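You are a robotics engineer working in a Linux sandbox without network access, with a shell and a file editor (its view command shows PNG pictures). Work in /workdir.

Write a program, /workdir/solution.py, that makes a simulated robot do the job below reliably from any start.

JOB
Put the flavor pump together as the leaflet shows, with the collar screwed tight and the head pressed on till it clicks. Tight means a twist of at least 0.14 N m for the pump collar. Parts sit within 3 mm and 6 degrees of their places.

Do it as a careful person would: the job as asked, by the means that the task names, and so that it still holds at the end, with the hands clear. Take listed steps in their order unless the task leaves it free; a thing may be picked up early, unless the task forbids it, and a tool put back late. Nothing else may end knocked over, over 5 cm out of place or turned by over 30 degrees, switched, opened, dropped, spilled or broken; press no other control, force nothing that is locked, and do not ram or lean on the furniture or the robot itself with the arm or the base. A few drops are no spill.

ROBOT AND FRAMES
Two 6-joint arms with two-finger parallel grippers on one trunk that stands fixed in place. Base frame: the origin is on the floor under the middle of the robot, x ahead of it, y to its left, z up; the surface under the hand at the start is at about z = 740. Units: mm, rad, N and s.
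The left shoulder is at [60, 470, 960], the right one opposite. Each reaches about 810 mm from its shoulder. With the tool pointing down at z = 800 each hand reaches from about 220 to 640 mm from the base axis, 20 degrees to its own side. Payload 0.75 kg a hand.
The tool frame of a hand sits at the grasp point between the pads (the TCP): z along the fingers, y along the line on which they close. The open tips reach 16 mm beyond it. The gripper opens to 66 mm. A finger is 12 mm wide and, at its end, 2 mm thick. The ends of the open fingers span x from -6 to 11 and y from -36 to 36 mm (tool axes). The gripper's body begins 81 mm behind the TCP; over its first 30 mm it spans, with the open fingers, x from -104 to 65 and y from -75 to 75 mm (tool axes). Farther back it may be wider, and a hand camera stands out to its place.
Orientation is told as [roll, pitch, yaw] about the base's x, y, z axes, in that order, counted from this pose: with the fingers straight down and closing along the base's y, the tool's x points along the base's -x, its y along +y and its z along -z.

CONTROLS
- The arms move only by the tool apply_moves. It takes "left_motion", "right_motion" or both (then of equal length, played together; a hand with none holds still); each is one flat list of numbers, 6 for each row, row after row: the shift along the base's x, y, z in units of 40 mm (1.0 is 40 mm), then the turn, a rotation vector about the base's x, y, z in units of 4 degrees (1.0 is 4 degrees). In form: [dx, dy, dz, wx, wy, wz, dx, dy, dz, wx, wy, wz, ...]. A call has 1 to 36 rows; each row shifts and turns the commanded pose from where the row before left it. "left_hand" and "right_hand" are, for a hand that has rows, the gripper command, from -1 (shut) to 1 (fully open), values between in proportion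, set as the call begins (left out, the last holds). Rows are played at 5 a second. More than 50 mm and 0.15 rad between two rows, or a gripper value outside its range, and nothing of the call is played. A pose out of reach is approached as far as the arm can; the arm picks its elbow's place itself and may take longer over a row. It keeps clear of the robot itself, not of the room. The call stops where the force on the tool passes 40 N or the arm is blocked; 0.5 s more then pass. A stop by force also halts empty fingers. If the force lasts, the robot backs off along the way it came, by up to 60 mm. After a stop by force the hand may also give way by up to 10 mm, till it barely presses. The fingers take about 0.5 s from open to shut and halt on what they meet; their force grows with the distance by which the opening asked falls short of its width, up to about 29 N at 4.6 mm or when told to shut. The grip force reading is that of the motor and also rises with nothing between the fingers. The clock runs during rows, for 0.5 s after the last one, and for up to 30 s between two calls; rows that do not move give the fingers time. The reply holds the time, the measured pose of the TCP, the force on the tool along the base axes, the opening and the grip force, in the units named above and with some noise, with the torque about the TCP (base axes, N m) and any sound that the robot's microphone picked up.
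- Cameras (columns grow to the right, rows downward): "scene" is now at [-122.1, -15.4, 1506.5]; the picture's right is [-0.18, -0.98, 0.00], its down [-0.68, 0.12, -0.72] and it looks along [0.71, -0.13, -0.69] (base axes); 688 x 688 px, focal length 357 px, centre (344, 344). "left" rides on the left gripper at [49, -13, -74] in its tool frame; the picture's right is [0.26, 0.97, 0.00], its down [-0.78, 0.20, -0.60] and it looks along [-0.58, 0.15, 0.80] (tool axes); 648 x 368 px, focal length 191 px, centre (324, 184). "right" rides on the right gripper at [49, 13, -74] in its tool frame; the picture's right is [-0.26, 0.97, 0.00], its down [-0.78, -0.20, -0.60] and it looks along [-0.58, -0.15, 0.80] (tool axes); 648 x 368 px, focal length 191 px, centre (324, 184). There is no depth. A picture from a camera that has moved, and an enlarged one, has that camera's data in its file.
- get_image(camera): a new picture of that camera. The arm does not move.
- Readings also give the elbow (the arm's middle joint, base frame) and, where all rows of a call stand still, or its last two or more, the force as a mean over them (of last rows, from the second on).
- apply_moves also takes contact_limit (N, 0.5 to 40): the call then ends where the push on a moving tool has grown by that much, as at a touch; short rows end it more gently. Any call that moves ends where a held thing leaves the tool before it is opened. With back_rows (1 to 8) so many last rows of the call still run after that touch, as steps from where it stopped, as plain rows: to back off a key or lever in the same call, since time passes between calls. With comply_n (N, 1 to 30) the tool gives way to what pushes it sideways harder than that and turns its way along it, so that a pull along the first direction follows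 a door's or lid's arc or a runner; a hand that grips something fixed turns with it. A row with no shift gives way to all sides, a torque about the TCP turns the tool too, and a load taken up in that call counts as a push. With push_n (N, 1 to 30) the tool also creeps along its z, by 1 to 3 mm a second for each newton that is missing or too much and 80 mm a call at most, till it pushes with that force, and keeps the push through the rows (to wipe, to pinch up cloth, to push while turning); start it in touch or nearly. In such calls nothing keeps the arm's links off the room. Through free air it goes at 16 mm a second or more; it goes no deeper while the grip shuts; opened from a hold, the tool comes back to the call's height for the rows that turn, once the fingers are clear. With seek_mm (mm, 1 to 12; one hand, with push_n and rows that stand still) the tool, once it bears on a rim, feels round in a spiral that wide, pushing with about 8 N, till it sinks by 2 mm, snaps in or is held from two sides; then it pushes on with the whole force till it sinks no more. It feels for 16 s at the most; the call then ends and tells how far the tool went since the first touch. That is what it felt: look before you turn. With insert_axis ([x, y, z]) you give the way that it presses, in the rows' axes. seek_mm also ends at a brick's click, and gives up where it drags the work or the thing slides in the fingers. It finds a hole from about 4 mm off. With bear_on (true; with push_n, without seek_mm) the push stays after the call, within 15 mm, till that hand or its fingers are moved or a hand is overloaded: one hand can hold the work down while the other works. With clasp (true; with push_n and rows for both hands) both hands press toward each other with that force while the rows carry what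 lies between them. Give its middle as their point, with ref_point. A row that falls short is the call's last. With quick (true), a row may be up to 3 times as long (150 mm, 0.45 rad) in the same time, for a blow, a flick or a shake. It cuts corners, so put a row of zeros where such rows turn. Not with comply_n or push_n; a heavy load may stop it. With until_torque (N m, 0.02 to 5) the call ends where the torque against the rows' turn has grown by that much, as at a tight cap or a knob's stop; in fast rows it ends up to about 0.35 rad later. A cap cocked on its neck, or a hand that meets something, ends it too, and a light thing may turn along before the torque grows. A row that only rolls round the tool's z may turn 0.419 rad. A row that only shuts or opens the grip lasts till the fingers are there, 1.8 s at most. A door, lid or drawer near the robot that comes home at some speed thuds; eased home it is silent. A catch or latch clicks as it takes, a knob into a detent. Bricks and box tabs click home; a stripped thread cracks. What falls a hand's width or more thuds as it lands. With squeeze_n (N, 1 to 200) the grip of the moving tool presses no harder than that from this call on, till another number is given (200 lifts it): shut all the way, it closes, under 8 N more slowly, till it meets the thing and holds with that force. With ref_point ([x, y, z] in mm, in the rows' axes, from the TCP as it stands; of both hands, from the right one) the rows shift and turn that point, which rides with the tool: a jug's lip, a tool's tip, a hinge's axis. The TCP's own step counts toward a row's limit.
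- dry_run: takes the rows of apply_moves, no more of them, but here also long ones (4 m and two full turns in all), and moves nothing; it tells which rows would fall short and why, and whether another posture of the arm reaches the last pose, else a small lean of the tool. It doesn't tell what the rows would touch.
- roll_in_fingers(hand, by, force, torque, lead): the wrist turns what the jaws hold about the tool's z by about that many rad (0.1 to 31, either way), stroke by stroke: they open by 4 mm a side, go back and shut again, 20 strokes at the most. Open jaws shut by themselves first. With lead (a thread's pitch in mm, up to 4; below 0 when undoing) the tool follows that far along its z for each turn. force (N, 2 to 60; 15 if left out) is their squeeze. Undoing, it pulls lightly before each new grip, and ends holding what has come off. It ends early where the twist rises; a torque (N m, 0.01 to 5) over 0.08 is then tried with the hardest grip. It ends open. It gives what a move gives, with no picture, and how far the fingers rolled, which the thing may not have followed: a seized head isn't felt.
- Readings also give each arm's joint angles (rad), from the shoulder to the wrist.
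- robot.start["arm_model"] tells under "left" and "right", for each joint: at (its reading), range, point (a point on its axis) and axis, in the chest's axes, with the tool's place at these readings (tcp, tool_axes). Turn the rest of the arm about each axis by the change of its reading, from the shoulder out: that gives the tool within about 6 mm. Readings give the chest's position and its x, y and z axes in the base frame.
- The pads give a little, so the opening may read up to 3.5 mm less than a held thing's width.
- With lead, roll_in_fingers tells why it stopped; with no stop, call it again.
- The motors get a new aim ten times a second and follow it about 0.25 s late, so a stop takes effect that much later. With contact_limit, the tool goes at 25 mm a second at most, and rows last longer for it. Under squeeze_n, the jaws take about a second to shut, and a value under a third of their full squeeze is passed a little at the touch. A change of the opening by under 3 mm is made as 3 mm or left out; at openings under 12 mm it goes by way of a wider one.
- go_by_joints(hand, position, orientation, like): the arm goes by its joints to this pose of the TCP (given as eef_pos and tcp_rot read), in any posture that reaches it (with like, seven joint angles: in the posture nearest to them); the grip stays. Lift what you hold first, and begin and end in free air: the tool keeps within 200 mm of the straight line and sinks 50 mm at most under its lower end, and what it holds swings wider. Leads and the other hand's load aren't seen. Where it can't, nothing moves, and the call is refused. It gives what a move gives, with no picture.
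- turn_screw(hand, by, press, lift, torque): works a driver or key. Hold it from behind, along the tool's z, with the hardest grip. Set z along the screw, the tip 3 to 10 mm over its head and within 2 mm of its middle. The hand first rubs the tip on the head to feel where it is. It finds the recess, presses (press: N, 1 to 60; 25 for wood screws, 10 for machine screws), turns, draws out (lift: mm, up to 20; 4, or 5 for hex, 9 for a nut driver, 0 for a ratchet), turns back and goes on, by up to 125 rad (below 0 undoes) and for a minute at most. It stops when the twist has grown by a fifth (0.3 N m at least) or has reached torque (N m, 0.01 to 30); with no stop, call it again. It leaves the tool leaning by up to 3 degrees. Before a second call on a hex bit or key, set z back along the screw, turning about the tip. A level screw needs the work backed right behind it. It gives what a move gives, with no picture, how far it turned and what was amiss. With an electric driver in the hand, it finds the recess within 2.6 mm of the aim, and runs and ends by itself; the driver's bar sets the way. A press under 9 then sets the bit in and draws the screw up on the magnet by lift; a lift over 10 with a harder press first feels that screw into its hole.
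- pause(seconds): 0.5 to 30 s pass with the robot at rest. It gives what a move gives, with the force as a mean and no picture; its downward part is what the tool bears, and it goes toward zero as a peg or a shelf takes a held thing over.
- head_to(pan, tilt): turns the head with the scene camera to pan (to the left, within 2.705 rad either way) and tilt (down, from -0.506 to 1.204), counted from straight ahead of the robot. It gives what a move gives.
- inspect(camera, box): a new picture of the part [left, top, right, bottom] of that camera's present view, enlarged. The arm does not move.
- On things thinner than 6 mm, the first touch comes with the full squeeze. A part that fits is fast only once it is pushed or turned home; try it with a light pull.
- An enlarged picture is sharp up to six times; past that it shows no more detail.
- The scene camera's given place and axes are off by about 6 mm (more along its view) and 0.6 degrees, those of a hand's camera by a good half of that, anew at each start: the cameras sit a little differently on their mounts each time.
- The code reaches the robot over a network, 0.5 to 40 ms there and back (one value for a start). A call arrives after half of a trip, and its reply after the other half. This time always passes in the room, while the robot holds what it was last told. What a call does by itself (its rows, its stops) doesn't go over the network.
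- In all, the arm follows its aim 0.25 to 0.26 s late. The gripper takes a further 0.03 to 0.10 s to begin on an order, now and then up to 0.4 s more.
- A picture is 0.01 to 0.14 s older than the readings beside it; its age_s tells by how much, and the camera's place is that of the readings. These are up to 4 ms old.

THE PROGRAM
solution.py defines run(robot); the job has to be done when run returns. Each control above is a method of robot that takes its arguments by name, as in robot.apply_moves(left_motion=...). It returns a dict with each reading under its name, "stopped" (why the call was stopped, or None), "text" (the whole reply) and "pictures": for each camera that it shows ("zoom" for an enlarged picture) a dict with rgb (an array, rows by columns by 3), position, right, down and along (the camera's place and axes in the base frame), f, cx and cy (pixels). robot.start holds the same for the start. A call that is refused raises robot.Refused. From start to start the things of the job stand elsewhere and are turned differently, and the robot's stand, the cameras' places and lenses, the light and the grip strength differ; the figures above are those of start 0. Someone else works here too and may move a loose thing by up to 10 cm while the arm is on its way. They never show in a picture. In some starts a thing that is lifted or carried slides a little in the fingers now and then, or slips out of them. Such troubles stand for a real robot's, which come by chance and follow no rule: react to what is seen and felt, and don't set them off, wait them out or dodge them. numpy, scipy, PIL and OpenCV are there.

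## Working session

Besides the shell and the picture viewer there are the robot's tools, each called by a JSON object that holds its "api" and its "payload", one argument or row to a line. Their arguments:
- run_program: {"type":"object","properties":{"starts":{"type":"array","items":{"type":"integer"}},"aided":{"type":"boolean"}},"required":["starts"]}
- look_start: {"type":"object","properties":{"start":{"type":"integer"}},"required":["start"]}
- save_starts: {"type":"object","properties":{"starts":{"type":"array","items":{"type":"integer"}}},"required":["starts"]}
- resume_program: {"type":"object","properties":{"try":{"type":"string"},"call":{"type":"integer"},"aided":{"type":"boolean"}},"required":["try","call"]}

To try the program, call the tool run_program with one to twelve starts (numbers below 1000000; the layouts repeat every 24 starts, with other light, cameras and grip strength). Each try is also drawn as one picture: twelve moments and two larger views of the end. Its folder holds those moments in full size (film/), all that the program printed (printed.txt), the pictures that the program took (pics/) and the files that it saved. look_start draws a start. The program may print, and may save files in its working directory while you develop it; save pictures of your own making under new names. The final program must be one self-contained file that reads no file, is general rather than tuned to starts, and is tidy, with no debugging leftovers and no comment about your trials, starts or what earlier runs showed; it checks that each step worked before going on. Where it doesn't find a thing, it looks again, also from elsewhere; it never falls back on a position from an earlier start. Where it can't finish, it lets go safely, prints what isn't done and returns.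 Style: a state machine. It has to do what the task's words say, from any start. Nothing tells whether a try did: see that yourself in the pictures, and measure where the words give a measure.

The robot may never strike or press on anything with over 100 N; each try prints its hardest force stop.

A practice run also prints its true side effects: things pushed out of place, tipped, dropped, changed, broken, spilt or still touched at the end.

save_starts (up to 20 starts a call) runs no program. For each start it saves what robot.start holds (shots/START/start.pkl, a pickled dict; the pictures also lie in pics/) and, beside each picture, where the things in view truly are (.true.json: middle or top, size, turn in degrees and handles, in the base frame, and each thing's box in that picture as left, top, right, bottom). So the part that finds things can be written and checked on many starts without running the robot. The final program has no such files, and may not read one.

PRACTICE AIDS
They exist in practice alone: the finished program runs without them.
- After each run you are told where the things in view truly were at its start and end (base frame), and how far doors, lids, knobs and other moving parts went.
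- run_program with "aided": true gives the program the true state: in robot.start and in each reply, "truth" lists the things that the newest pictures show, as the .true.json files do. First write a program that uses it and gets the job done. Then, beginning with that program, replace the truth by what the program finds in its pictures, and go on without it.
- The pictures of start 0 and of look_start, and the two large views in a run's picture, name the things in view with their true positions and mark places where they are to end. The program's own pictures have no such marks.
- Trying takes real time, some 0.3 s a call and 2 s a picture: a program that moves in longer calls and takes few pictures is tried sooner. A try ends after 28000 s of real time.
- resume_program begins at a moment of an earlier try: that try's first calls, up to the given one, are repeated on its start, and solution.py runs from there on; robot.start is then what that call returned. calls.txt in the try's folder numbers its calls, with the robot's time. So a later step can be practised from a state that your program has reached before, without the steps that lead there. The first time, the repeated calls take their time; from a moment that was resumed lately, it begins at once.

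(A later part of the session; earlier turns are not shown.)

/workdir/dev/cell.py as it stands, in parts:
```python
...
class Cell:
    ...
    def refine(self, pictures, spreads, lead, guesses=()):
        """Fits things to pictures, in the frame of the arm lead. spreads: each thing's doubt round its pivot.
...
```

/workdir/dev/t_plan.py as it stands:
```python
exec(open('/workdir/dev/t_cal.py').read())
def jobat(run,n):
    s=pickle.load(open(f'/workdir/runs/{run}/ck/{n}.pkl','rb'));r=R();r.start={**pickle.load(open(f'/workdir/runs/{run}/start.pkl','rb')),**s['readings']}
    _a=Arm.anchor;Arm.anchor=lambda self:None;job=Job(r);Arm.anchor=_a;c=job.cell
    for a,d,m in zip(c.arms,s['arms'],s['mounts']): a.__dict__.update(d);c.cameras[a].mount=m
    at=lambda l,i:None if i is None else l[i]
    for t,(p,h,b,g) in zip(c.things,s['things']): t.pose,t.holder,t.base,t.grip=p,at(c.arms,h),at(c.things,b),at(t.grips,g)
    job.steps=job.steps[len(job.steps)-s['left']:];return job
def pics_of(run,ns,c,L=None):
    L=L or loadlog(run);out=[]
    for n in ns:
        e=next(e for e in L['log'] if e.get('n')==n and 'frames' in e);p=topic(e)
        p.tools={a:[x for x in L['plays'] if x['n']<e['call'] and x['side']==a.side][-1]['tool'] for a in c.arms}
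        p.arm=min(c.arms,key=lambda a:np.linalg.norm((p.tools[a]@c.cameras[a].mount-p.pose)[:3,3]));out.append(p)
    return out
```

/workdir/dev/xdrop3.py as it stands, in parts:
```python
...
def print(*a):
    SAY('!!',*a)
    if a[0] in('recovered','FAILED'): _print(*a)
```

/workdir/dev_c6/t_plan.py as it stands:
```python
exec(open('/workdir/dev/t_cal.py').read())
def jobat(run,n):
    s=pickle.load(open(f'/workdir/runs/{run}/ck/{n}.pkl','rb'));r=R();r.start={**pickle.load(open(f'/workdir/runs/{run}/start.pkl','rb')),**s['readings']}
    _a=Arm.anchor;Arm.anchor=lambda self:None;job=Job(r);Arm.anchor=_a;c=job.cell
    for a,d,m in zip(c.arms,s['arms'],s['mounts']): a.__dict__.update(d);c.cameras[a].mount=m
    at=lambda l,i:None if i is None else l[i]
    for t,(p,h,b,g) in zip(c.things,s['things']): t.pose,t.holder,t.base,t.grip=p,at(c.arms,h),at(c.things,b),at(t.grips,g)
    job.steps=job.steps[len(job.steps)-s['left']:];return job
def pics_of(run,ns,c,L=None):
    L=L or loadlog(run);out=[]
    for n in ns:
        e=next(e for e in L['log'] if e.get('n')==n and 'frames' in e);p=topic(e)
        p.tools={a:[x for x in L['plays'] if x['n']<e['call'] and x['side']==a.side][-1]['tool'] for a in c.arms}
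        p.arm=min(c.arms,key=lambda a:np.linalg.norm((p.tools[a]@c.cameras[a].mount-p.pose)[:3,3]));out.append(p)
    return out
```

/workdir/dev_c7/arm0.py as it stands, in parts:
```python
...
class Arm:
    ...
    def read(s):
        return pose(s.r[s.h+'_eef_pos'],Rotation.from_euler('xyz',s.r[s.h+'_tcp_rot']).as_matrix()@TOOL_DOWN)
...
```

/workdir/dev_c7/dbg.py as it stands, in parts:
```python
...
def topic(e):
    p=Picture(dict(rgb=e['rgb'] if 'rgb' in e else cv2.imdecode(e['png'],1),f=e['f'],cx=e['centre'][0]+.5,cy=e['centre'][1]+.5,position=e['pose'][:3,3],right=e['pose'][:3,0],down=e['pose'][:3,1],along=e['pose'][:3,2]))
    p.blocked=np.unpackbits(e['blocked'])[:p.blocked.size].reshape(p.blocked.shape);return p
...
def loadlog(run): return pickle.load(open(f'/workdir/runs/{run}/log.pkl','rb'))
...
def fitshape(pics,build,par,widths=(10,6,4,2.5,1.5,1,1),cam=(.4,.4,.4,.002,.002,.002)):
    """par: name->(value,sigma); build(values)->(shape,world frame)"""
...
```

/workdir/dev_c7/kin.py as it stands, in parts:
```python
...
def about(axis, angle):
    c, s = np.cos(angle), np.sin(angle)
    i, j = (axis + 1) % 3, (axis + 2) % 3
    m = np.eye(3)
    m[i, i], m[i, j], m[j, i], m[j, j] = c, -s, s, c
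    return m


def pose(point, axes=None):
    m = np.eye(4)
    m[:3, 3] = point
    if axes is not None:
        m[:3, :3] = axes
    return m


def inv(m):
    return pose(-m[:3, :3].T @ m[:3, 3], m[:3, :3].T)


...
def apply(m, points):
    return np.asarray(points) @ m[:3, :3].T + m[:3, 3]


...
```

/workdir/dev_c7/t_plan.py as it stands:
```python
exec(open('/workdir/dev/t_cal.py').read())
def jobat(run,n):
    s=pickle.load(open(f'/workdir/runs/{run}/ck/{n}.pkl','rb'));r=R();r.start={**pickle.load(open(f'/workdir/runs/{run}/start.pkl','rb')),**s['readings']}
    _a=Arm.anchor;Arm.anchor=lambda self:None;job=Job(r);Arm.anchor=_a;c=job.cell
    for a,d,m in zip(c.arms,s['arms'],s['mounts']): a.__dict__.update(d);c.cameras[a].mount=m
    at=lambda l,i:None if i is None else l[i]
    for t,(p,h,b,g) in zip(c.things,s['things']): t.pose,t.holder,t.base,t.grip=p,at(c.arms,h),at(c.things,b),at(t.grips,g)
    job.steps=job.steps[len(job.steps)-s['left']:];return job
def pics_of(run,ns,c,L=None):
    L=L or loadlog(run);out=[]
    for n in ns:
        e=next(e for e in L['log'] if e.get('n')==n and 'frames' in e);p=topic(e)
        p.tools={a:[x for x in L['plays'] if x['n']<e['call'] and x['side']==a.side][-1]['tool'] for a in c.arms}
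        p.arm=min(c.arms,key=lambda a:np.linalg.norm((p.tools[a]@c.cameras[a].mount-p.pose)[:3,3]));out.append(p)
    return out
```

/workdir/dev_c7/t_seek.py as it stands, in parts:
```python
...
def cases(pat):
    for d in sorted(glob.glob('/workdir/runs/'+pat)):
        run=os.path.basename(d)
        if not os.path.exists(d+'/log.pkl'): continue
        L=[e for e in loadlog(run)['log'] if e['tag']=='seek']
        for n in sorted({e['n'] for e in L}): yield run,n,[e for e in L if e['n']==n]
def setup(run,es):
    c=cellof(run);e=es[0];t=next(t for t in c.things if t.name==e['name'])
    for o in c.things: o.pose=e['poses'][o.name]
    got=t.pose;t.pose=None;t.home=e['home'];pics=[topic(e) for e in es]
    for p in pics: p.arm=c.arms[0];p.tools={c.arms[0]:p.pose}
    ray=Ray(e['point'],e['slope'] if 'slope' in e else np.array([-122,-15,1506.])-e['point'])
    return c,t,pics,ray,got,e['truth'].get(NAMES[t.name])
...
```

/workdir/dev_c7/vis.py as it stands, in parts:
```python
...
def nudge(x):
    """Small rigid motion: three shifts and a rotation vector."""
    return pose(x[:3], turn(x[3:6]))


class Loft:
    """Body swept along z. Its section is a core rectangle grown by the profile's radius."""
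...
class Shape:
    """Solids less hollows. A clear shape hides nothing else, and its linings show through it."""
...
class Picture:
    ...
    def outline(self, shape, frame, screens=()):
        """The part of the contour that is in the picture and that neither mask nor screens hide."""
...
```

View /tmp/m.png

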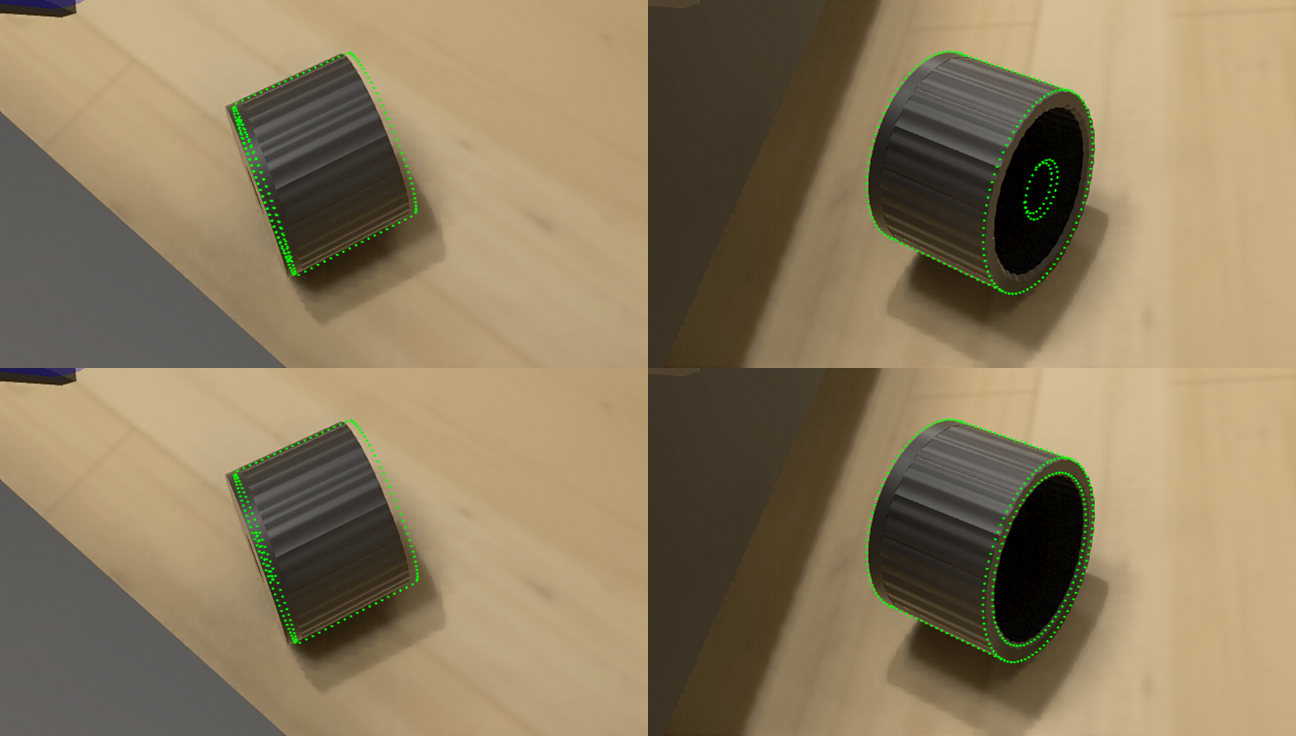

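```bash
cd /workdir/dev; cat > /tmp/t5.py <<'E'
exec(open('/workdir/dev/t_plan.py').read())
run='036_start169';job=jobat(run,591);c=job.cell;h=c.collar;L=loadlog(run)
pics=[topic(e) for e in L['log'] if e['tag']=='seek' and e['n']==52][2:]
P=h.pose@pose([0,0,34],about(0,np.pi))
def build(v): return Shape([Loft([(22.4,0),(22.4,34)],rims=[0,1])],[Loft([(v['r'],0),(v['r'],31)],rims=[0],sides=False)]),P@nudge([v['x'],v['y'],v['z'],v['a'],v['b'],0])
fitshape(pics,build,dict(r=(18,1),x=(0,2),y=(0,2),z=(0,2),a=(0,.05),b=(0,.05)),widths=(3,2,1.5,1,1))
E
python3 /tmp/t5.py; cat > t_flip2.py <<'E'
exec(open('/workdir/dev/t_seek.py').read().split("if __name__=='__main__':\n    k,m")[0])
k,m=int(sys.argv[2]),int(sys.argv[3]);R_=[]
for i,(run,n,es) in enumerate(cases(sys.argv[1])):
    if i%m!=k or es[0]['name'] in('ball','spring','dose ring','head') or es[0]['poses'][es[0]['name']] is None: continue
    c,t,pics,ray,got,u=setup(run,es);res=[]
    if u is None or np.linalg.norm(apply(got,t.shape.middle)-u['centre'])>9: continue
    for flip in (0,1):
        t.pose=got@(pose(2*t.shape.middle,about(0,np.pi)) if flip else np.eye(4));t.pivot=pose(t.shape.middle)
        for _ in range(2): t.pose,sh=c.refine(pics,{t:[4,4,4,.12,.12,.12 if t.symmetry else 1e-6]},pics[0].arm)[t]
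        px=[p.outline(t.shape,inv(p.pose)@t.pose)[1] for p in pics]
        cn=[np.array([len(x) for x in px])]+[np.array([len(np.unique(np.round(x/s),axis=0)) for x in px]) for s in (8,12)]
        res.append([np.nansum((sh-.2)*q) for q in cn])
    a,b=np.array(res);print(run,n,t.name,u['tilt'],((a-b)/a).round(2),flush=True)
E
(timeout 550 python3 t_flip2.py '03[0-6]*' 0 2 > /tmp/f1.txt 2>&1 &); timeout 550 python3 t_flip2.py '03[0-6]*' 1 2 > /tmp/f2.txt 2>&1; sleep 15; cat /tmp/f1.txt /tmp/f2.txt | sort -k3,3 -k1,2 | awk '{printf "%s | ", substr($0,10)} NR%3==0{print ""}'
```

```text
r=18.29(0.10) x=0.57(0.63) y=-0.28(0.65) z=0.03(0.66) a=0.00(0.00) b=-0.01(0.00) [0.56]
              ~~~~~^^^^^^^^ |               ~~~~~^^^^^^^^ | ics,ray,got,u=setup(run,es);res=[] | 
ics,ray,got,u=setup(run,es);res=[] |  'ball' |  'ball' | 
169 11 barrel 0 [0.64 0.72 0.69] | 169 12 barrel 0 [0.72 0.79 0.77] | 172 14 barrel 86 [1. 1. 1.] | 
172 15 barrel 86 [0.83 0.82 0.82] | 172 18 barrel 86 [0.99 0.99 0.99] | 172 19 barrel 86 [1.07 1.08 1.08] | 
121 2 collar 0 [0.17 0.15 0.22] | 127 2 collar 0 [0.18 0.2  0.28] | 169 51 collar 90 [ 0.06 -0.02  0.06] | 
169 52 collar 90 [ 0.09 -0.07  0.02] | 121 5 cup 0 [0.56 0.49 0.52] | 125 4 cup 85 [0.7  0.65 0.64] | 
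125 5 cup 85 [0.7  0.66 0.66] | 145 8 cup 0 [0.68 0.66 0.61] | 146 10 cup 0 [0.52 0.45 0.47] | 
152 14 cup 0 [0.59 0.52 0.52] | 152 4 cup 0 [0.55 0.49 0.46] | 156 4 cup 0 [0.63 0.6  0.57] | 
145 4 cup 0 [0.6  0.53 0.55] | 145 5 cup 0 [0.77 0.74 0.73] | 168 95 cup 85 [0.72 0.7  0.69] | 
168 96 cup 85 [0.77 0.79 0.77] | 175 80 cup 85 [0.82 0.79 0.79] | 175 81 cup 85 [0.84 0.81 0.81] | 
175 85 cup 85 [0.76 0.77 0.78] | 175 86 cup 85 [0.79 0.81 0.81] | 121 10 jar 90 [0.63 0.65 0.65] | 
121 14 jar 90 [0.57 0.55 0.58] | 121 15 jar 90 [0.36 0.33 0.32] | 121 18 jar 90 [0.34 0.35 0.36] | 
121 19 jar 90 [0.35 0.41 0.4 ] | 121 3 jar 90 [0.56 0.56 0.56] | 121 4 jar 90 [0.71 0.71 0.72] | 
121 9 jar 90 [0.48 0.43 0.4 ] | 122 11 jar 0 [-0.08 -0.25 -0.26] | 122 14 jar 121 [0.71 0.7  0.67] | 
122 15 jar 121 [0.46 0.43 0.38] | 122 5 jar 0 [0.78 0.76 0.76] | 123 18 jar 90 [0.36 0.39 0.41] | 
123 19 jar 90 [0.4  0.44 0.46] | 123 22 jar 90 [0.54 0.56 0.56] | 123 23 jar 90 [0.39 0.42 0.45] | 
123 29 jar 0 [-0.16 -0.16 -0.14] | 123 32 jar 0 [-0.17 -0.32 -0.3 ] | 124 1 jar 0 [0.25 0.18 0.24] | 
124 10 jar 90 [0.48 0.45 0.51] | 124 16 jar 90 [0.71 0.7  0.68] | 124 17 jar 90 [0.66 0.64 0.66] | 
124 5 jar 90 [0.41 0.41 0.39] | 124 6 jar 90 [0.43 0.39 0.44] | 124 9 jar 90 [0.6  0.58 0.61] | 
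125 10 jar 90 [0.53 0.57 0.6 ] | 125 13 jar 90 [0.54 0.6  0.57] | 125 19 jar 90 [0.42 0.51 0.52] | 
125 2 jar 90 [0.66 0.66 0.65] | 125 20 jar 90 [0.62 0.68 0.69] | 125 23 jar 90 [0.75 0.73 0.73] | 
125 24 jar 90 [0.44 0.37 0.37] | 125 28 jar 90 [0.49 0.36 0.36] | 125 29 jar 90 [0.46 0.36 0.36] | 
125 3 jar 90 [0.4  0.4  0.37] | 125 46 jar 65 [0.06 0.18 0.18] | 125 9 jar 90 [0.48 0.45 0.41] | 
126 10 jar 90 [0.38 0.3  0.26] | 126 13 jar 0 [0.35 0.31 0.32] | 126 2 jar 90 [0.86 0.87 0.85] | 
126 3 jar 90 [0.76 0.77 0.77] | 126 9 jar 90 [0.67 0.64 0.68] | 127 11 jar 105 [0.66 0.67 0.69] | 
127 12 jar 105 [0.55 0.54 0.55] | 127 20 jar 90 [0.47 0.5  0.51] | 127 3 jar 90 [0.46 0.5  0.57] | 
127 39 jar 90 [0.43 0.45 0.49] | 127 4 jar 90 [0.76 0.75 0.75] | 127 46 jar 90 [0.67 0.68 0.69] | 
127 58 jar 90 [0.38 0.41 0.42] | 127 65 jar 90 [0.6  0.63 0.6 ] | 127 69 jar 90 [0.23 0.19 0.19] | 
127 70 jar 90 [0.48 0.48 0.46] | 144 10 jar 90 [0.7  0.71 0.71] | 144 14 jar 90 [0.71 0.72 0.72] | 
144 15 jar 90 [0.74 0.73 0.74] | 144 2 jar 65 [0.57 0.58 0.6 ] | 144 3 jar 65 [0.24 0.32 0.3 ] | 
144 9 jar 90 [0.69 0.7  0.68] | 145 52 jar 90 [0.73 0.75 0.75] | 145 53 jar 90 [0.78 0.78 0.78] | 
145 56 jar 90 [0.72 0.74 0.72] | 145 57 jar 90 [0.73 0.74 0.74] | 145 61 jar 90 [0.82 0.83 0.79] | 
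145 62 jar 90 [0.76 0.75 0.74] | 146 5 jar 0 [0.42 0.42 0.44] | 146 8 jar 90 [0.47 0.48 0.46] | 
146 9 jar 90 [0.28 0.32 0.32] | 147 11 jar 90 [0.37 0.39 0.37] | 147 12 jar 90 [0.41 0.44 0.39] | 
147 16 jar 90 [0.82 0.81 0.8 ] | 147 17 jar 90 [0.7  0.73 0.71] | 147 2 jar 90 [0.44 0.45 0.46] | 
147 20 jar 90 [0.57 0.61 0.58] | 147 21 jar 90 [0.69 0.73 0.69] | 147 3 jar 90 [0.34 0.33 0.36] | 
147 7 jar 90 [0.63 0.53 0.47] | 147 8 jar 90 [0.63 0.63 0.59] | 149 10 jar 90 [0.64 0.65 0.65] | 
149 11 jar 90 [0.7 0.7 0.7] | 149 2 jar 0 [0.03 0.   0.01] | 149 5 jar 90 [0.21 0.17 0.22] | 
149 6 jar 90 [0.78 0.78 0.78] | 152 12 jar 90 [0.88 0.86 0.85] | 152 13 jar 90 [0.85 0.85 0.85] | 
152 18 jar 90 [0.4  0.44 0.44] | 152 19 jar 90 [0.42 0.45 0.43] | 152 2 jar 90 [0.49 0.49 0.54] | 
152 3 jar 90 [0.37 0.37 0.44] | 152 8 jar 90 [0.62 0.52 0.49] | 152 9 jar 90 [0.66 0.7  0.67] | 
153 2 jar 0 [0.6  0.55 0.57] | 153 5 jar 0 [ 0.02 -0.    0.01] | 154 10 jar 90 [0.88 0.91 0.9 ] | 
154 2 jar 90 [0.51 0.53 0.53] | 154 3 jar 90 [0.4  0.4  0.42] | 154 9 jar 90 [0.87 0.87 0.85] | 
155 10 jar 90 [0.42 0.37 0.32] | 155 11 jar 90 [0.68 0.67 0.66] | 155 14 jar 90 [0.63 0.66 0.62] | 
155 15 jar 90 [0.64 0.64 0.66] | 156 12 jar 90 [0.53 0.51 0.51] | 156 13 jar 90 [0.67 0.63 0.67] | 
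156 17 jar 90 [0.76 0.75 0.74] | 156 18 jar 90 [0.74 0.72 0.72] | 156 2 jar 90 [0.73 0.77 0.76] | 
156 3 jar 90 [0.71 0.68 0.7 ] | 156 8 jar 90 [0.8  0.79 0.78] | 156 9 jar 90 [0.63 0.64 0.62] | 
146 17 jar 90 [0.7  0.72 0.71] | 146 18 jar 90 [0.58 0.6  0.58] | 145 17 jar 90 [0.41 0.39 0.4 ] | 
145 18 jar 90 [0.84 0.85 0.84] | 145 2 jar 90 [0.71 0.72 0.73] | 145 22 jar 90 [0.45 0.43 0.46] | 
145 23 jar 90 [0.64 0.66 0.65] | 145 3 jar 90 [0.98 0.98 0.98] | 172 1 jar 0 [0.36 0.32 0.34] | 
172 2 jar 0 [0.42 0.4  0.41] | workdir/dev/t_flip2.py", line 5, in <module> | workdir/dev/t_flip2.py", line 5, in <module> | 
string>", line 10, in setup | string>", line 10, in setup | 168 41 plunger 94 [0.59 0.57 0.58] | 
168 45 plunger 94 [0.82 0.8  0.81] | 168 46 plunger 94 [0.68 0.64 0.67] | 168 50 plunger 94 [0.81 0.82 0.8 ] | 
168 51 plunger 94 [0.45 0.45 0.48] | 174 40 plunger 129 [0.41 0.4  0.45] | 174 41 plunger 129 [0.37 0.34 0.29] | 
174 45 plunger 94 [0.63 0.64 0.65] | 174 46 plunger 94 [0.55 0.54 0.54] |  (most recent call last): | 
 (most recent call last): | 
```

```bash
cd /workdir; ls; wc -l dev/*.py; cmp solution.py final_037.py && echo same
```

```text
__pycache__
dev
dev_c4
dev_c5
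dev_c6
dev_c7
dev_old
final_037.py
pics
runs
shots
solution.py
start0
   235 dev/arm.py
    58 dev/arm0.py
    13 dev/build.py
   447 dev/cell.py
    70 dev/dbg.py
     5 dev/ed.py
   115 dev/eyes.py
    43 dev/fitstand.py
    16 dev/head.py
   354 dev/job.py
   117 dev/kin.py
    31 dev/mini.py
    59 dev/mock.py
    17 dev/mont.py
    28 dev/plans.py
     7 dev/plays.py
    18 dev/plot.py
   144 dev/scan.py
    34 dev/shapes.py
    28 dev/t_blob.py
     9 dev/t_bore.py
    14 dev/t_cal.py
    21 dev/t_col.py
    21 dev/t_flip.py
    13 dev/t_flip2.py
    19 dev/t_hand.py
    18 dev/t_hand2.py
    17 dev/t_loc.py
    14 dev/t_peer.py
    15 dev/t_plan.py
    15 dev/t_right.py
     5 dev/t_s2.py
    22 dev/t_scan.py
    27 dev/t_seek.py
    18 dev/t_susp.py
     4 dev/t_x.py
    24 dev/util.py
   309 dev/vis.py
   328 dev/world.py
    26 dev/x10.py
    18 dev/x11.py
    29 dev/x12.py
    48 dev/x13.py
    30 dev/x14.py
    18 dev/x15.py
    15 dev/x16.py
    35 dev/x17.py
    29 dev/x18.py
    14 dev/x19.py
    29 dev/xc.py
   106 dev/xdev.py
    39 dev/xdrop.py
    36 dev/xdrop3.py
   101 dev/xlog.py
    15 dev/xreach.py
     1 dev/xres.py
    18 dev/xslip.py
    22 dev/xslip2.py
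  3381 total
same
```

```bash
cd /workdir/dev; cat job.py
```

```text
class State(Enum):
    CALIBRATE = auto()
    SURVEY = auto()
    PICK = auto()
    SET_DOWN = auto()
    INSERT = auto()
    PRESS = auto()
    CHECK = auto()
    SCREW = auto()
    RECOVER = auto()
    FINISH = auto()
    GIVE_UP = auto()
    END = auto()


class Step:
    """One picture of the leaflet: a part goes down over or into a mouth and ends at seat, in the stand's frame.

    mouth: its height on the target. tip: the height on the part that meets it first, and sight: how far above the
    mouth that is for the last look. The part is taken down by depth at most and may be let go from enough on.
    """

    def __init__(self, words, part, seat, target, mouth, depth, enough, tip=0.0, sight=5.0):
        self.words, self.part, self.seat, self.target = words, part, np.array(seat), target
        self.spot = np.append(self.seat[:2] * (target.shape is STAND), mouth)
        self.depth, self.enough, self.tip, self.sight = depth, enough, tip, sight


HOVER = 22
ASIDES = ((0, 0), (0, 0), (1.2, 0), (-1.2, 0), (0, 1.2), (0, -1.2))
THREAD_GRIP = Grip(18, 45, 4)
THREAD_LENGTH, THREAD_PITCH = 7.0, 3.5
TIGHT = 0.25
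HARDEST_PRESS = 34
AWKWARD = 25
MOST_SETBACKS, MOST_STATES = 7, 200


class Job:
    """The state machine: each state is a method that returns the next state, or raises a Setback."""

    def __init__(self, robot):
        cell = self.cell = Cell(robot)
        self.steps = [
            Step("jar into the square pocket", cell.jar, (0, 42.5, 8), cell.stand, 30, 25, 12),
            Step("barrel into the jar", cell.barrel, (0, 42.5, 19.5), cell.jar, 105, 63, 11, tip=34),
            Step("ball into the barrel", cell.ball, (0, 42.5, 57), cell.barrel, 110, 1, -2),
            Step("spring into the barrel", cell.spring, (0, 42.5, 71), cell.barrel, 110, 16, 7),
            Step("plunger into the barrel", cell.plunger, (0, 42.5, 109), cell.barrel, 110, 30, 12),
            Step("collar screwed on", cell.collar, (0, 42.5, 99), cell.plunger, 74, 55, 40, tip=31, sight=36),
            Step("dose ring onto the stem", cell.ring, (0, 42.5, 133), cell.plunger, 74, 52, 15),
            Step("cup into the round pocket", cell.cup, (0, -34.7, 20), cell.stand, 30, 14, 6),
            Step("head pressed on", cell.head, (0, 42.5, 169.5), cell.plunger, 74, 20, 2)]
        self.calibrated = self.tight = self.clicked = False
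        self.setbacks, self.failed, self.spot = 0, [], None

    def run(self, state=State.CALIBRATE):
        for count in range(MOST_STATES + 1):
            if state is State.END:
                break
            ENTER(self, state)
            try:
                state = getattr(self, state.name.lower())() if count < MOST_STATES else self.give_up()
            except Exception as trouble:
                SAY(traceback.format_exc()) if not isinstance(trouble, Setback) else None
                state = State.RECOVER if self.bears(trouble) else State.GIVE_UP

    def bears(self, setback):
        """Counts a setback; False once the step has had too many."""
        print(f"Setback: {setback}")
        self.setbacks += 1
        return self.setbacks <= MOST_SETBACKS

    @property
    def step(self):
        return self.steps[0]

    def mouth(self, up=0.0):
        """The upright frame of the step's mouth, turned like the stand."""
        step = self.step
        return pose(apply(step.target.pose, step.spot) + UP * up, about(2, yaw_of(self.cell.stand.pose)))

    def tool_at(self, up, aside=(0, 0)):
        """The tool's pose that holds the part's tip that far above the mouth."""
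        return shifted(self.mouth(up - self.step.tip), [*aside, 0]) @ inv(self.step.part.pose)

    def calibrate(self):
        if self.cell.survey([self.cell.stand], [self.cell.stand]):
            raise Setback("the stand is nowhere to be seen")
        self.cell.calibrate()
        self.calibrated = True
        return State.SURVEY

    def survey(self):
        cell, part = self.cell, self.step.part
        for thing in cell.survey(cell.loose(), [cell.stand, part, part.base]):
            if thing is not part:
                raise Setback(f"the {thing.name} is nowhere to be seen")
        if cell.held():
            return State.INSERT if cell.held() is part and self.setbacks != 4 else State.SET_DOWN
        if part.pose is None or np.linalg.norm(part.pose[:3, 3] - apply(cell.stand.pose, self.step.seat)) < 12:
            return State.CHECK
        return State.PICK

    def clearing(self):
        """A plan to take away a loose part that is so near to the step's part that it is in the fingers' way."""
        cell, part = self.cell, self.step.part
        others = [thing for thing in cell.loose() if thing.grips and thing is not part and thing.pose is not None]
        gaps = {thing: thing.shape.distance(apply(inv(thing.pose), part.skin())).min() for thing in others}
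        plans = (Planner(cell.arms, thing, cell.obstacles(thing), self.failed).away_from(part.middle())
                 for thing in sorted(others, key=gaps.get) if gaps[thing] < 40)
        return next(filter(None, plans), None)

    def pick(self):
        cell, step = self.cell, self.step
        goal = self.mouth(-step.tip - step.depth)
        planner = Planner(cell.arms, step.part, cell.obstacles(step.part), self.failed)
        plan = planner.first_leg(goal, step.depth + step.tip + 10)
        if plan is None and planner.fallen:
            plan = planner.righting()
        if plan is None or plan.cost > AWKWARD:
            plan = self.clearing() or plan
        if plan is None:
            raise Setback(f"no hand can take the {step.part.name} to its place")
        SAY("  plan", plan.part.name, plan.arm.side, plan.cost, lean_of(plan.part.pose @ plan.take), plan.grip.height, "" if plan.goal is goal else plan.goal[:3, 2:].T.ravel())
        on_stem = plan.part is cell.head and cell.head.base is cell.plunger
        self.failed.append((plan.arm, plan.part.pose @ plan.take))
        cell.take(plan)
        self.failed.pop()
        if on_stem:
            return State.PRESS
        plan.arm.slide(cell.lifted(plan.arm, shifted(plan.arm.tool(), UP * 40), 10))
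        self.spot = None if plan.goal is goal else plan.goal
        return State.INSERT if self.spot is None else State.SET_DOWN

    def set_down(self):
        """Puts the held part on the table, to be taken anew."""
        cell, part = self.cell, self.cell.held()
        arm, spots = part.holder, free_spots(part, cell.obstacles(), True) if self.spot is None else [self.spot]
        self.spot = None
        spot = min(spots, key=lambda s: cell.suit(part, s) + 10 * (not stands(s)), default=None)
        if spot is None or not np.isfinite(cell.suit(part, spot)):
            raise Setback(f"there is no place to put the {part.name} down")
        cell.travel(arm, cell.lifted(arm, shifted(spot, UP * 30) @ inv(part.pose), 12))
        doubt, guesses = cell.in_hand(part, wide=True)
        place, shares = cell.refine([cell.shoot(arm, part.skin(), 1.5)], {part: doubt}, arm, guesses)[part]
        if shares[0] > part.likeness:
            part.pose = place
        middle = apply(part.pose, part.shape.middle)
        arm.slide(shifted(spot, UP * 15) @ inv(part.pose), contact_limit=12)
        arm.settle(shifted(spot, UP * 10) @ inv(part.pose), middle, 2, 3)
        arm.sink(shifted(spot, UP * -10) @ inv(part.pose), middle, force=3.5)
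        cell.let_go(arm, part.grip.opening)
        part.pose = shifted(spot, (part.pose - spot)[:3, 3] * [1, 1, 0])
        if not stands(spot):
            part.lose()
        return State.SURVEY

    def align(self, arms, wide):
        """Finds the held part and the target together, from the given hands."""
        cell, step = self.cell, self.step
        part, target = step.part, step.target
        reach = 32 if wide else 20
        ends = np.vstack([apply(self.mouth(), box((-reach, reach), (-reach, reach), (-22, 0))),
                          apply(part.place(), box((-14, 14), (-14, 14), (0, 20 + step.tip * (part is cell.barrel))))])
        target.pivot = pose(step.spot)
        doubt, guesses = cell.in_hand(part, wide)
        spreads = {part: doubt, target: [4, 4, 3, 0.01, 0.01, 0.04] if wide else [1.8, 1.8, 1.5, 0.01, 0.01, 0.005]}
        found = cell.refine([cell.shoot(arm, ends, 1.1) for arm in arms], spreads, part.holder, guesses)
        for thing, (_, shares) in found.items():
            if thing is not cell.ball and not np.nan_to_num(shares).max() > thing.likeness:
                raise Setback(f"the {thing.name} isn't where it should be")
        part.pose = found[part][0]
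        cell.note(target, found[target][0])

    def insert(self):
        cell, step = self.cell, self.step
        part, arm = step.part, step.part.holder
        if not np.isfinite(cell.suit(part, self.mouth(-step.tip - step.depth))):
            return State.SET_DOWN
        cell.travel(arm, self.tool_at(step.tip + HOVER))
        eyes = [arm]
        if cell.watch(cell.other(arm), self.mouth()[:3, 3], self.tool_at(0)):
            eyes.append(cell.other(arm))
        self.align(eyes, wide=True)
        for aside in ASIDES:
            arm.slide(self.tool_at(step.sight + 3), contact_limit=12)
            arm.settle(self.tool_at(step.sight), apply(part.pose, UP * step.tip), 0.8, 2.0)
            self.align(eyes, wide=False)
            tip = apply(part.pose, UP * step.tip)
            if step.sight > 10:
                arm.slide(self.tool_at(6), contact_limit=12)
            arm.settle(self.tool_at(4, aside), tip, 0.5, 2.0)
            depth = step.depth - arm.sink(self.tool_at(-step.depth, aside), tip, steer=8)
            SAY("  sunk", depth, arm.miss(self.tool_at(0), tip)[:2], arm.push(), arm.gap())
            if depth > step.enough and cell.holds(part):
                break
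            arm.slide(shifted(arm.tool(), UP * (depth + step.sight + 3)))
        else:
            raise Setback(f"the {part.name} doesn't go in")
        if part is cell.head:
            return State.PRESS
        cell.let_go(arm, min(part.grip.opening + 2, 66))
        part.base = step.target
        return State.CHECK

    def press(self):
        """Turns the head on the stem till its spout points to the cup, and presses it on."""
        cell, head = self.cell, self.cell.head
        arm, foot = head.holder, head.pose[:3, 3]
        level = self.tool_at(arm.miss(self.tool_at(0), foot)[2] * -1)
        if np.abs(arm.miss(level, foot)[3:]).max() > 0.04:
            arm.slide(level)
        if not self.clicked:
            self.clicked = arm.bear_down(self.tool_at(-self.step.depth - 5), foot, HARDEST_PRESS)
        SAY("  pressed", self.clicked, arm.miss(self.tool_at(0), foot)[:3], arm.push())
        arm.relax()
        cell.let_go(arm, 55)
        head.base = self.step.target
        return State.CHECK

    def seating(self, seat):
        """Looks at the step's part from both hands: its pose in the room, or None if it isn't at about its seat."""
        cell, part, stand = self.cell, self.step.part, self.cell.stand
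        middle = apply(stand.pose @ seat, part.shape.middle)
        eyes = [arm for arm in cell.arms if cell.watch(arm, middle, cell.other(arm).tool())] or cell.arms
        part.pose = stand.pose @ seat
        points = np.vstack([part.skin(), apply(stand.pose, box((-55, 55), (-20, 85), (30,)))])
        part.pivot, stand.pivot = pose(part.shape.middle), pose([0, 42.5, 30])
        spreads = {part: [2.5, 2.5, 6, 0.03, 0.03, 0.08 if part is cell.head else 0.015],
                   stand: [3, 3, 1.5, 0.005, 0.005, 0.04]}
        found = cell.refine([cell.shoot(arm, points) for arm in eyes], spreads, eyes[0])
        if not np.nan_to_num(found[stand][1]).max() > stand.likeness:
            raise Setback("the stand isn't where it was")
        cell.note(stand, upright(found[stand][0]))
        place, shares = found[part]
        return stand.pose @ inv(found[stand][0]) @ place if np.nanmean(shares) > part.likeness else None

    def check(self):
        """Sees whether the step's part sits in its place, and goes on to the next step if it does."""
        cell, step = self.cell, self.step
        part, loose = step.part, step.part is cell.collar and not self.tight
        seat = pose(step.seat + UP * THREAD_LENGTH * loose)
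        if part in (cell.ball, cell.spring):
            place = cell.stand.pose @ seat if cell.in_barrel(part) else None
        else:
            place = self.seating(seat)
        if place is None:
            part.lose()
            raise Setback(f"the {part.name} isn't in its place")
        part.pose, part.base = place, step.target
        off = between(seat, inv(cell.stand.pose) @ part.pose)
        off[5] = wrap(off[5], part.symmetry) if part.symmetry else 0
        SAY("  seated", off[:3], np.degrees(off[3:]))
        sits = np.hypot(*off[:2]) < 5 and off[2] < 3 and np.abs(off[3:]).max() < 0.085
        if not sits or part is cell.head and not self.clicked and self.setbacks < 2:
            if not self.bears(f"the {part.name} doesn't sit right"):
                return State.GIVE_UP
            if part is not cell.collar or loose:
                return State.PICK
            self.tight, loose = False, True
        part.pose = upright(part.pose)
        if loose:
            return State.SCREW
        self.steps.pop(0)
        self.setbacks, self.failed = 0, []
        return State.SURVEY if self.steps else State.FINISH

    def screw(self):
        """Turns the collar by swinging the hand round it, stroke by stroke, till it resists."""
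        cell, collar, grip = self.cell, self.cell.collar, THREAD_GRIP
        obstacles = cell.obstacles(collar, cell.plunger, cell.barrel)
        arm, tilt, (first, last) = plan_swing(cell.arms, collar, grip, obstacles)

        def tool(spin, down=0.0):
            return shifted(collar.pose @ grip.tool(spin, tilt), -UP * down)

        def swing(start, end, down, speed):
            spins = np.linspace(start, end, int(abs(end - start) / 0.05) + 2)[1:]
            path = [arm.solve(tool(spin, down)) for spin in spins]
            if any(q is None for q in path) or not arm.follow(path, speed):
                raise Setback("the hand was stopped at the collar")

        middle = (first + last) / 2
        cell.approach(collar, arm, grip.tool(middle, tilt))
        arm.slide(tool(middle), contact_limit=12)
        swing(middle, first, 0, 0.7)
        marks = np.linspace(first, last, int((first - last) / 0.1) + 2)
        twists, turned = [], 0.0
        while not self.tight:
            if turned > 2 * np.pi * (THREAD_LENGTH / THREAD_PITCH + 1.2):
                raise Setback("the collar doesn't get tight")
            if len(twists) % 3 == 2:
                cell.study(collar, arm, 1.5)
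            arm.settle(tool(first), grip.point, 1.0, 2.5, 8)
            if abs(arm.grip(0, squeeze_n=grip.squeeze) - grip.width) > 4.5:
                raise Setback("the fingers missed the collar")
            idle, stroke = np.median(twists, axis=0) if twists else np.full(len(marks) - 1, 0.07), []
            for start, end, usual in zip(marks, marks[1:], idle):
                swing(start, end, 2.5, 0.9)
                stroke.append(arm.reading("torque")[2])
                self.tight = stroke[-1] - usual > TIGHT
                if self.tight:
                    break
            STROKES.append((np.degrees(turned), *stroke, *arm.miss(tool(end), grip.point)[:3], collar.pose[2, 3]))
            arm.grip(58)
            twists.append(stroke)
            turned += first - end
            collar.pose = shifted(collar.pose, -UP * THREAD_PITCH * (first - end) / (2 * np.pi))
            swing(end, middle if self.tight else first, 0, 1.2)
        SAY("  screwed", np.degrees(turned), len(twists), np.concatenate(twists)[-6:])
        cell.let_go(arm, 66)
        return State.CHECK

    def recover(self):
        """Frees the hands and notes a part that is lost."""
        cell = self.cell
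        for arm in cell.arms:
            arm.anchor()
            part = cell.load(arm)
            if part and not cell.holds(part):
                part.lose()
            if cell.load(arm) is None and arm.gap() < 60:
                arm.grip(min(arm.gap() + 16, 66))
            if cell.room(arm, arm.tool()) < 30:
                arm.slide(cell.lifted(arm, shifted(arm.tool(), UP * 30), 15))
        if not self.calibrated:
            return State.CALIBRATE
        return State.SURVEY if self.steps else State.FINISH

    def finish(self):
        self.cell.rest(*self.cell.arms)
        print("The pump is put together.")
        return State.END

    def give_up(self):
        """Puts down what is held, on a free spot or else right below, takes the hands away and says what is left."""
        cell = self.cell
        with suppress(Exception):
            self.recover()
        for arm in cell.arms:
            with suppress(Exception):
                if cell.load(arm):
                    self.set_down()
            with suppress(Exception):
                if cell.load(arm):
                    cell.lower(arm)
                cell.rest(arm)
        print("Not done: " + ("; ".join(step.words for step in self.steps) or "hands taken back to rest"))
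        return State.END


def run(robot):
    Job(robot).run()
```

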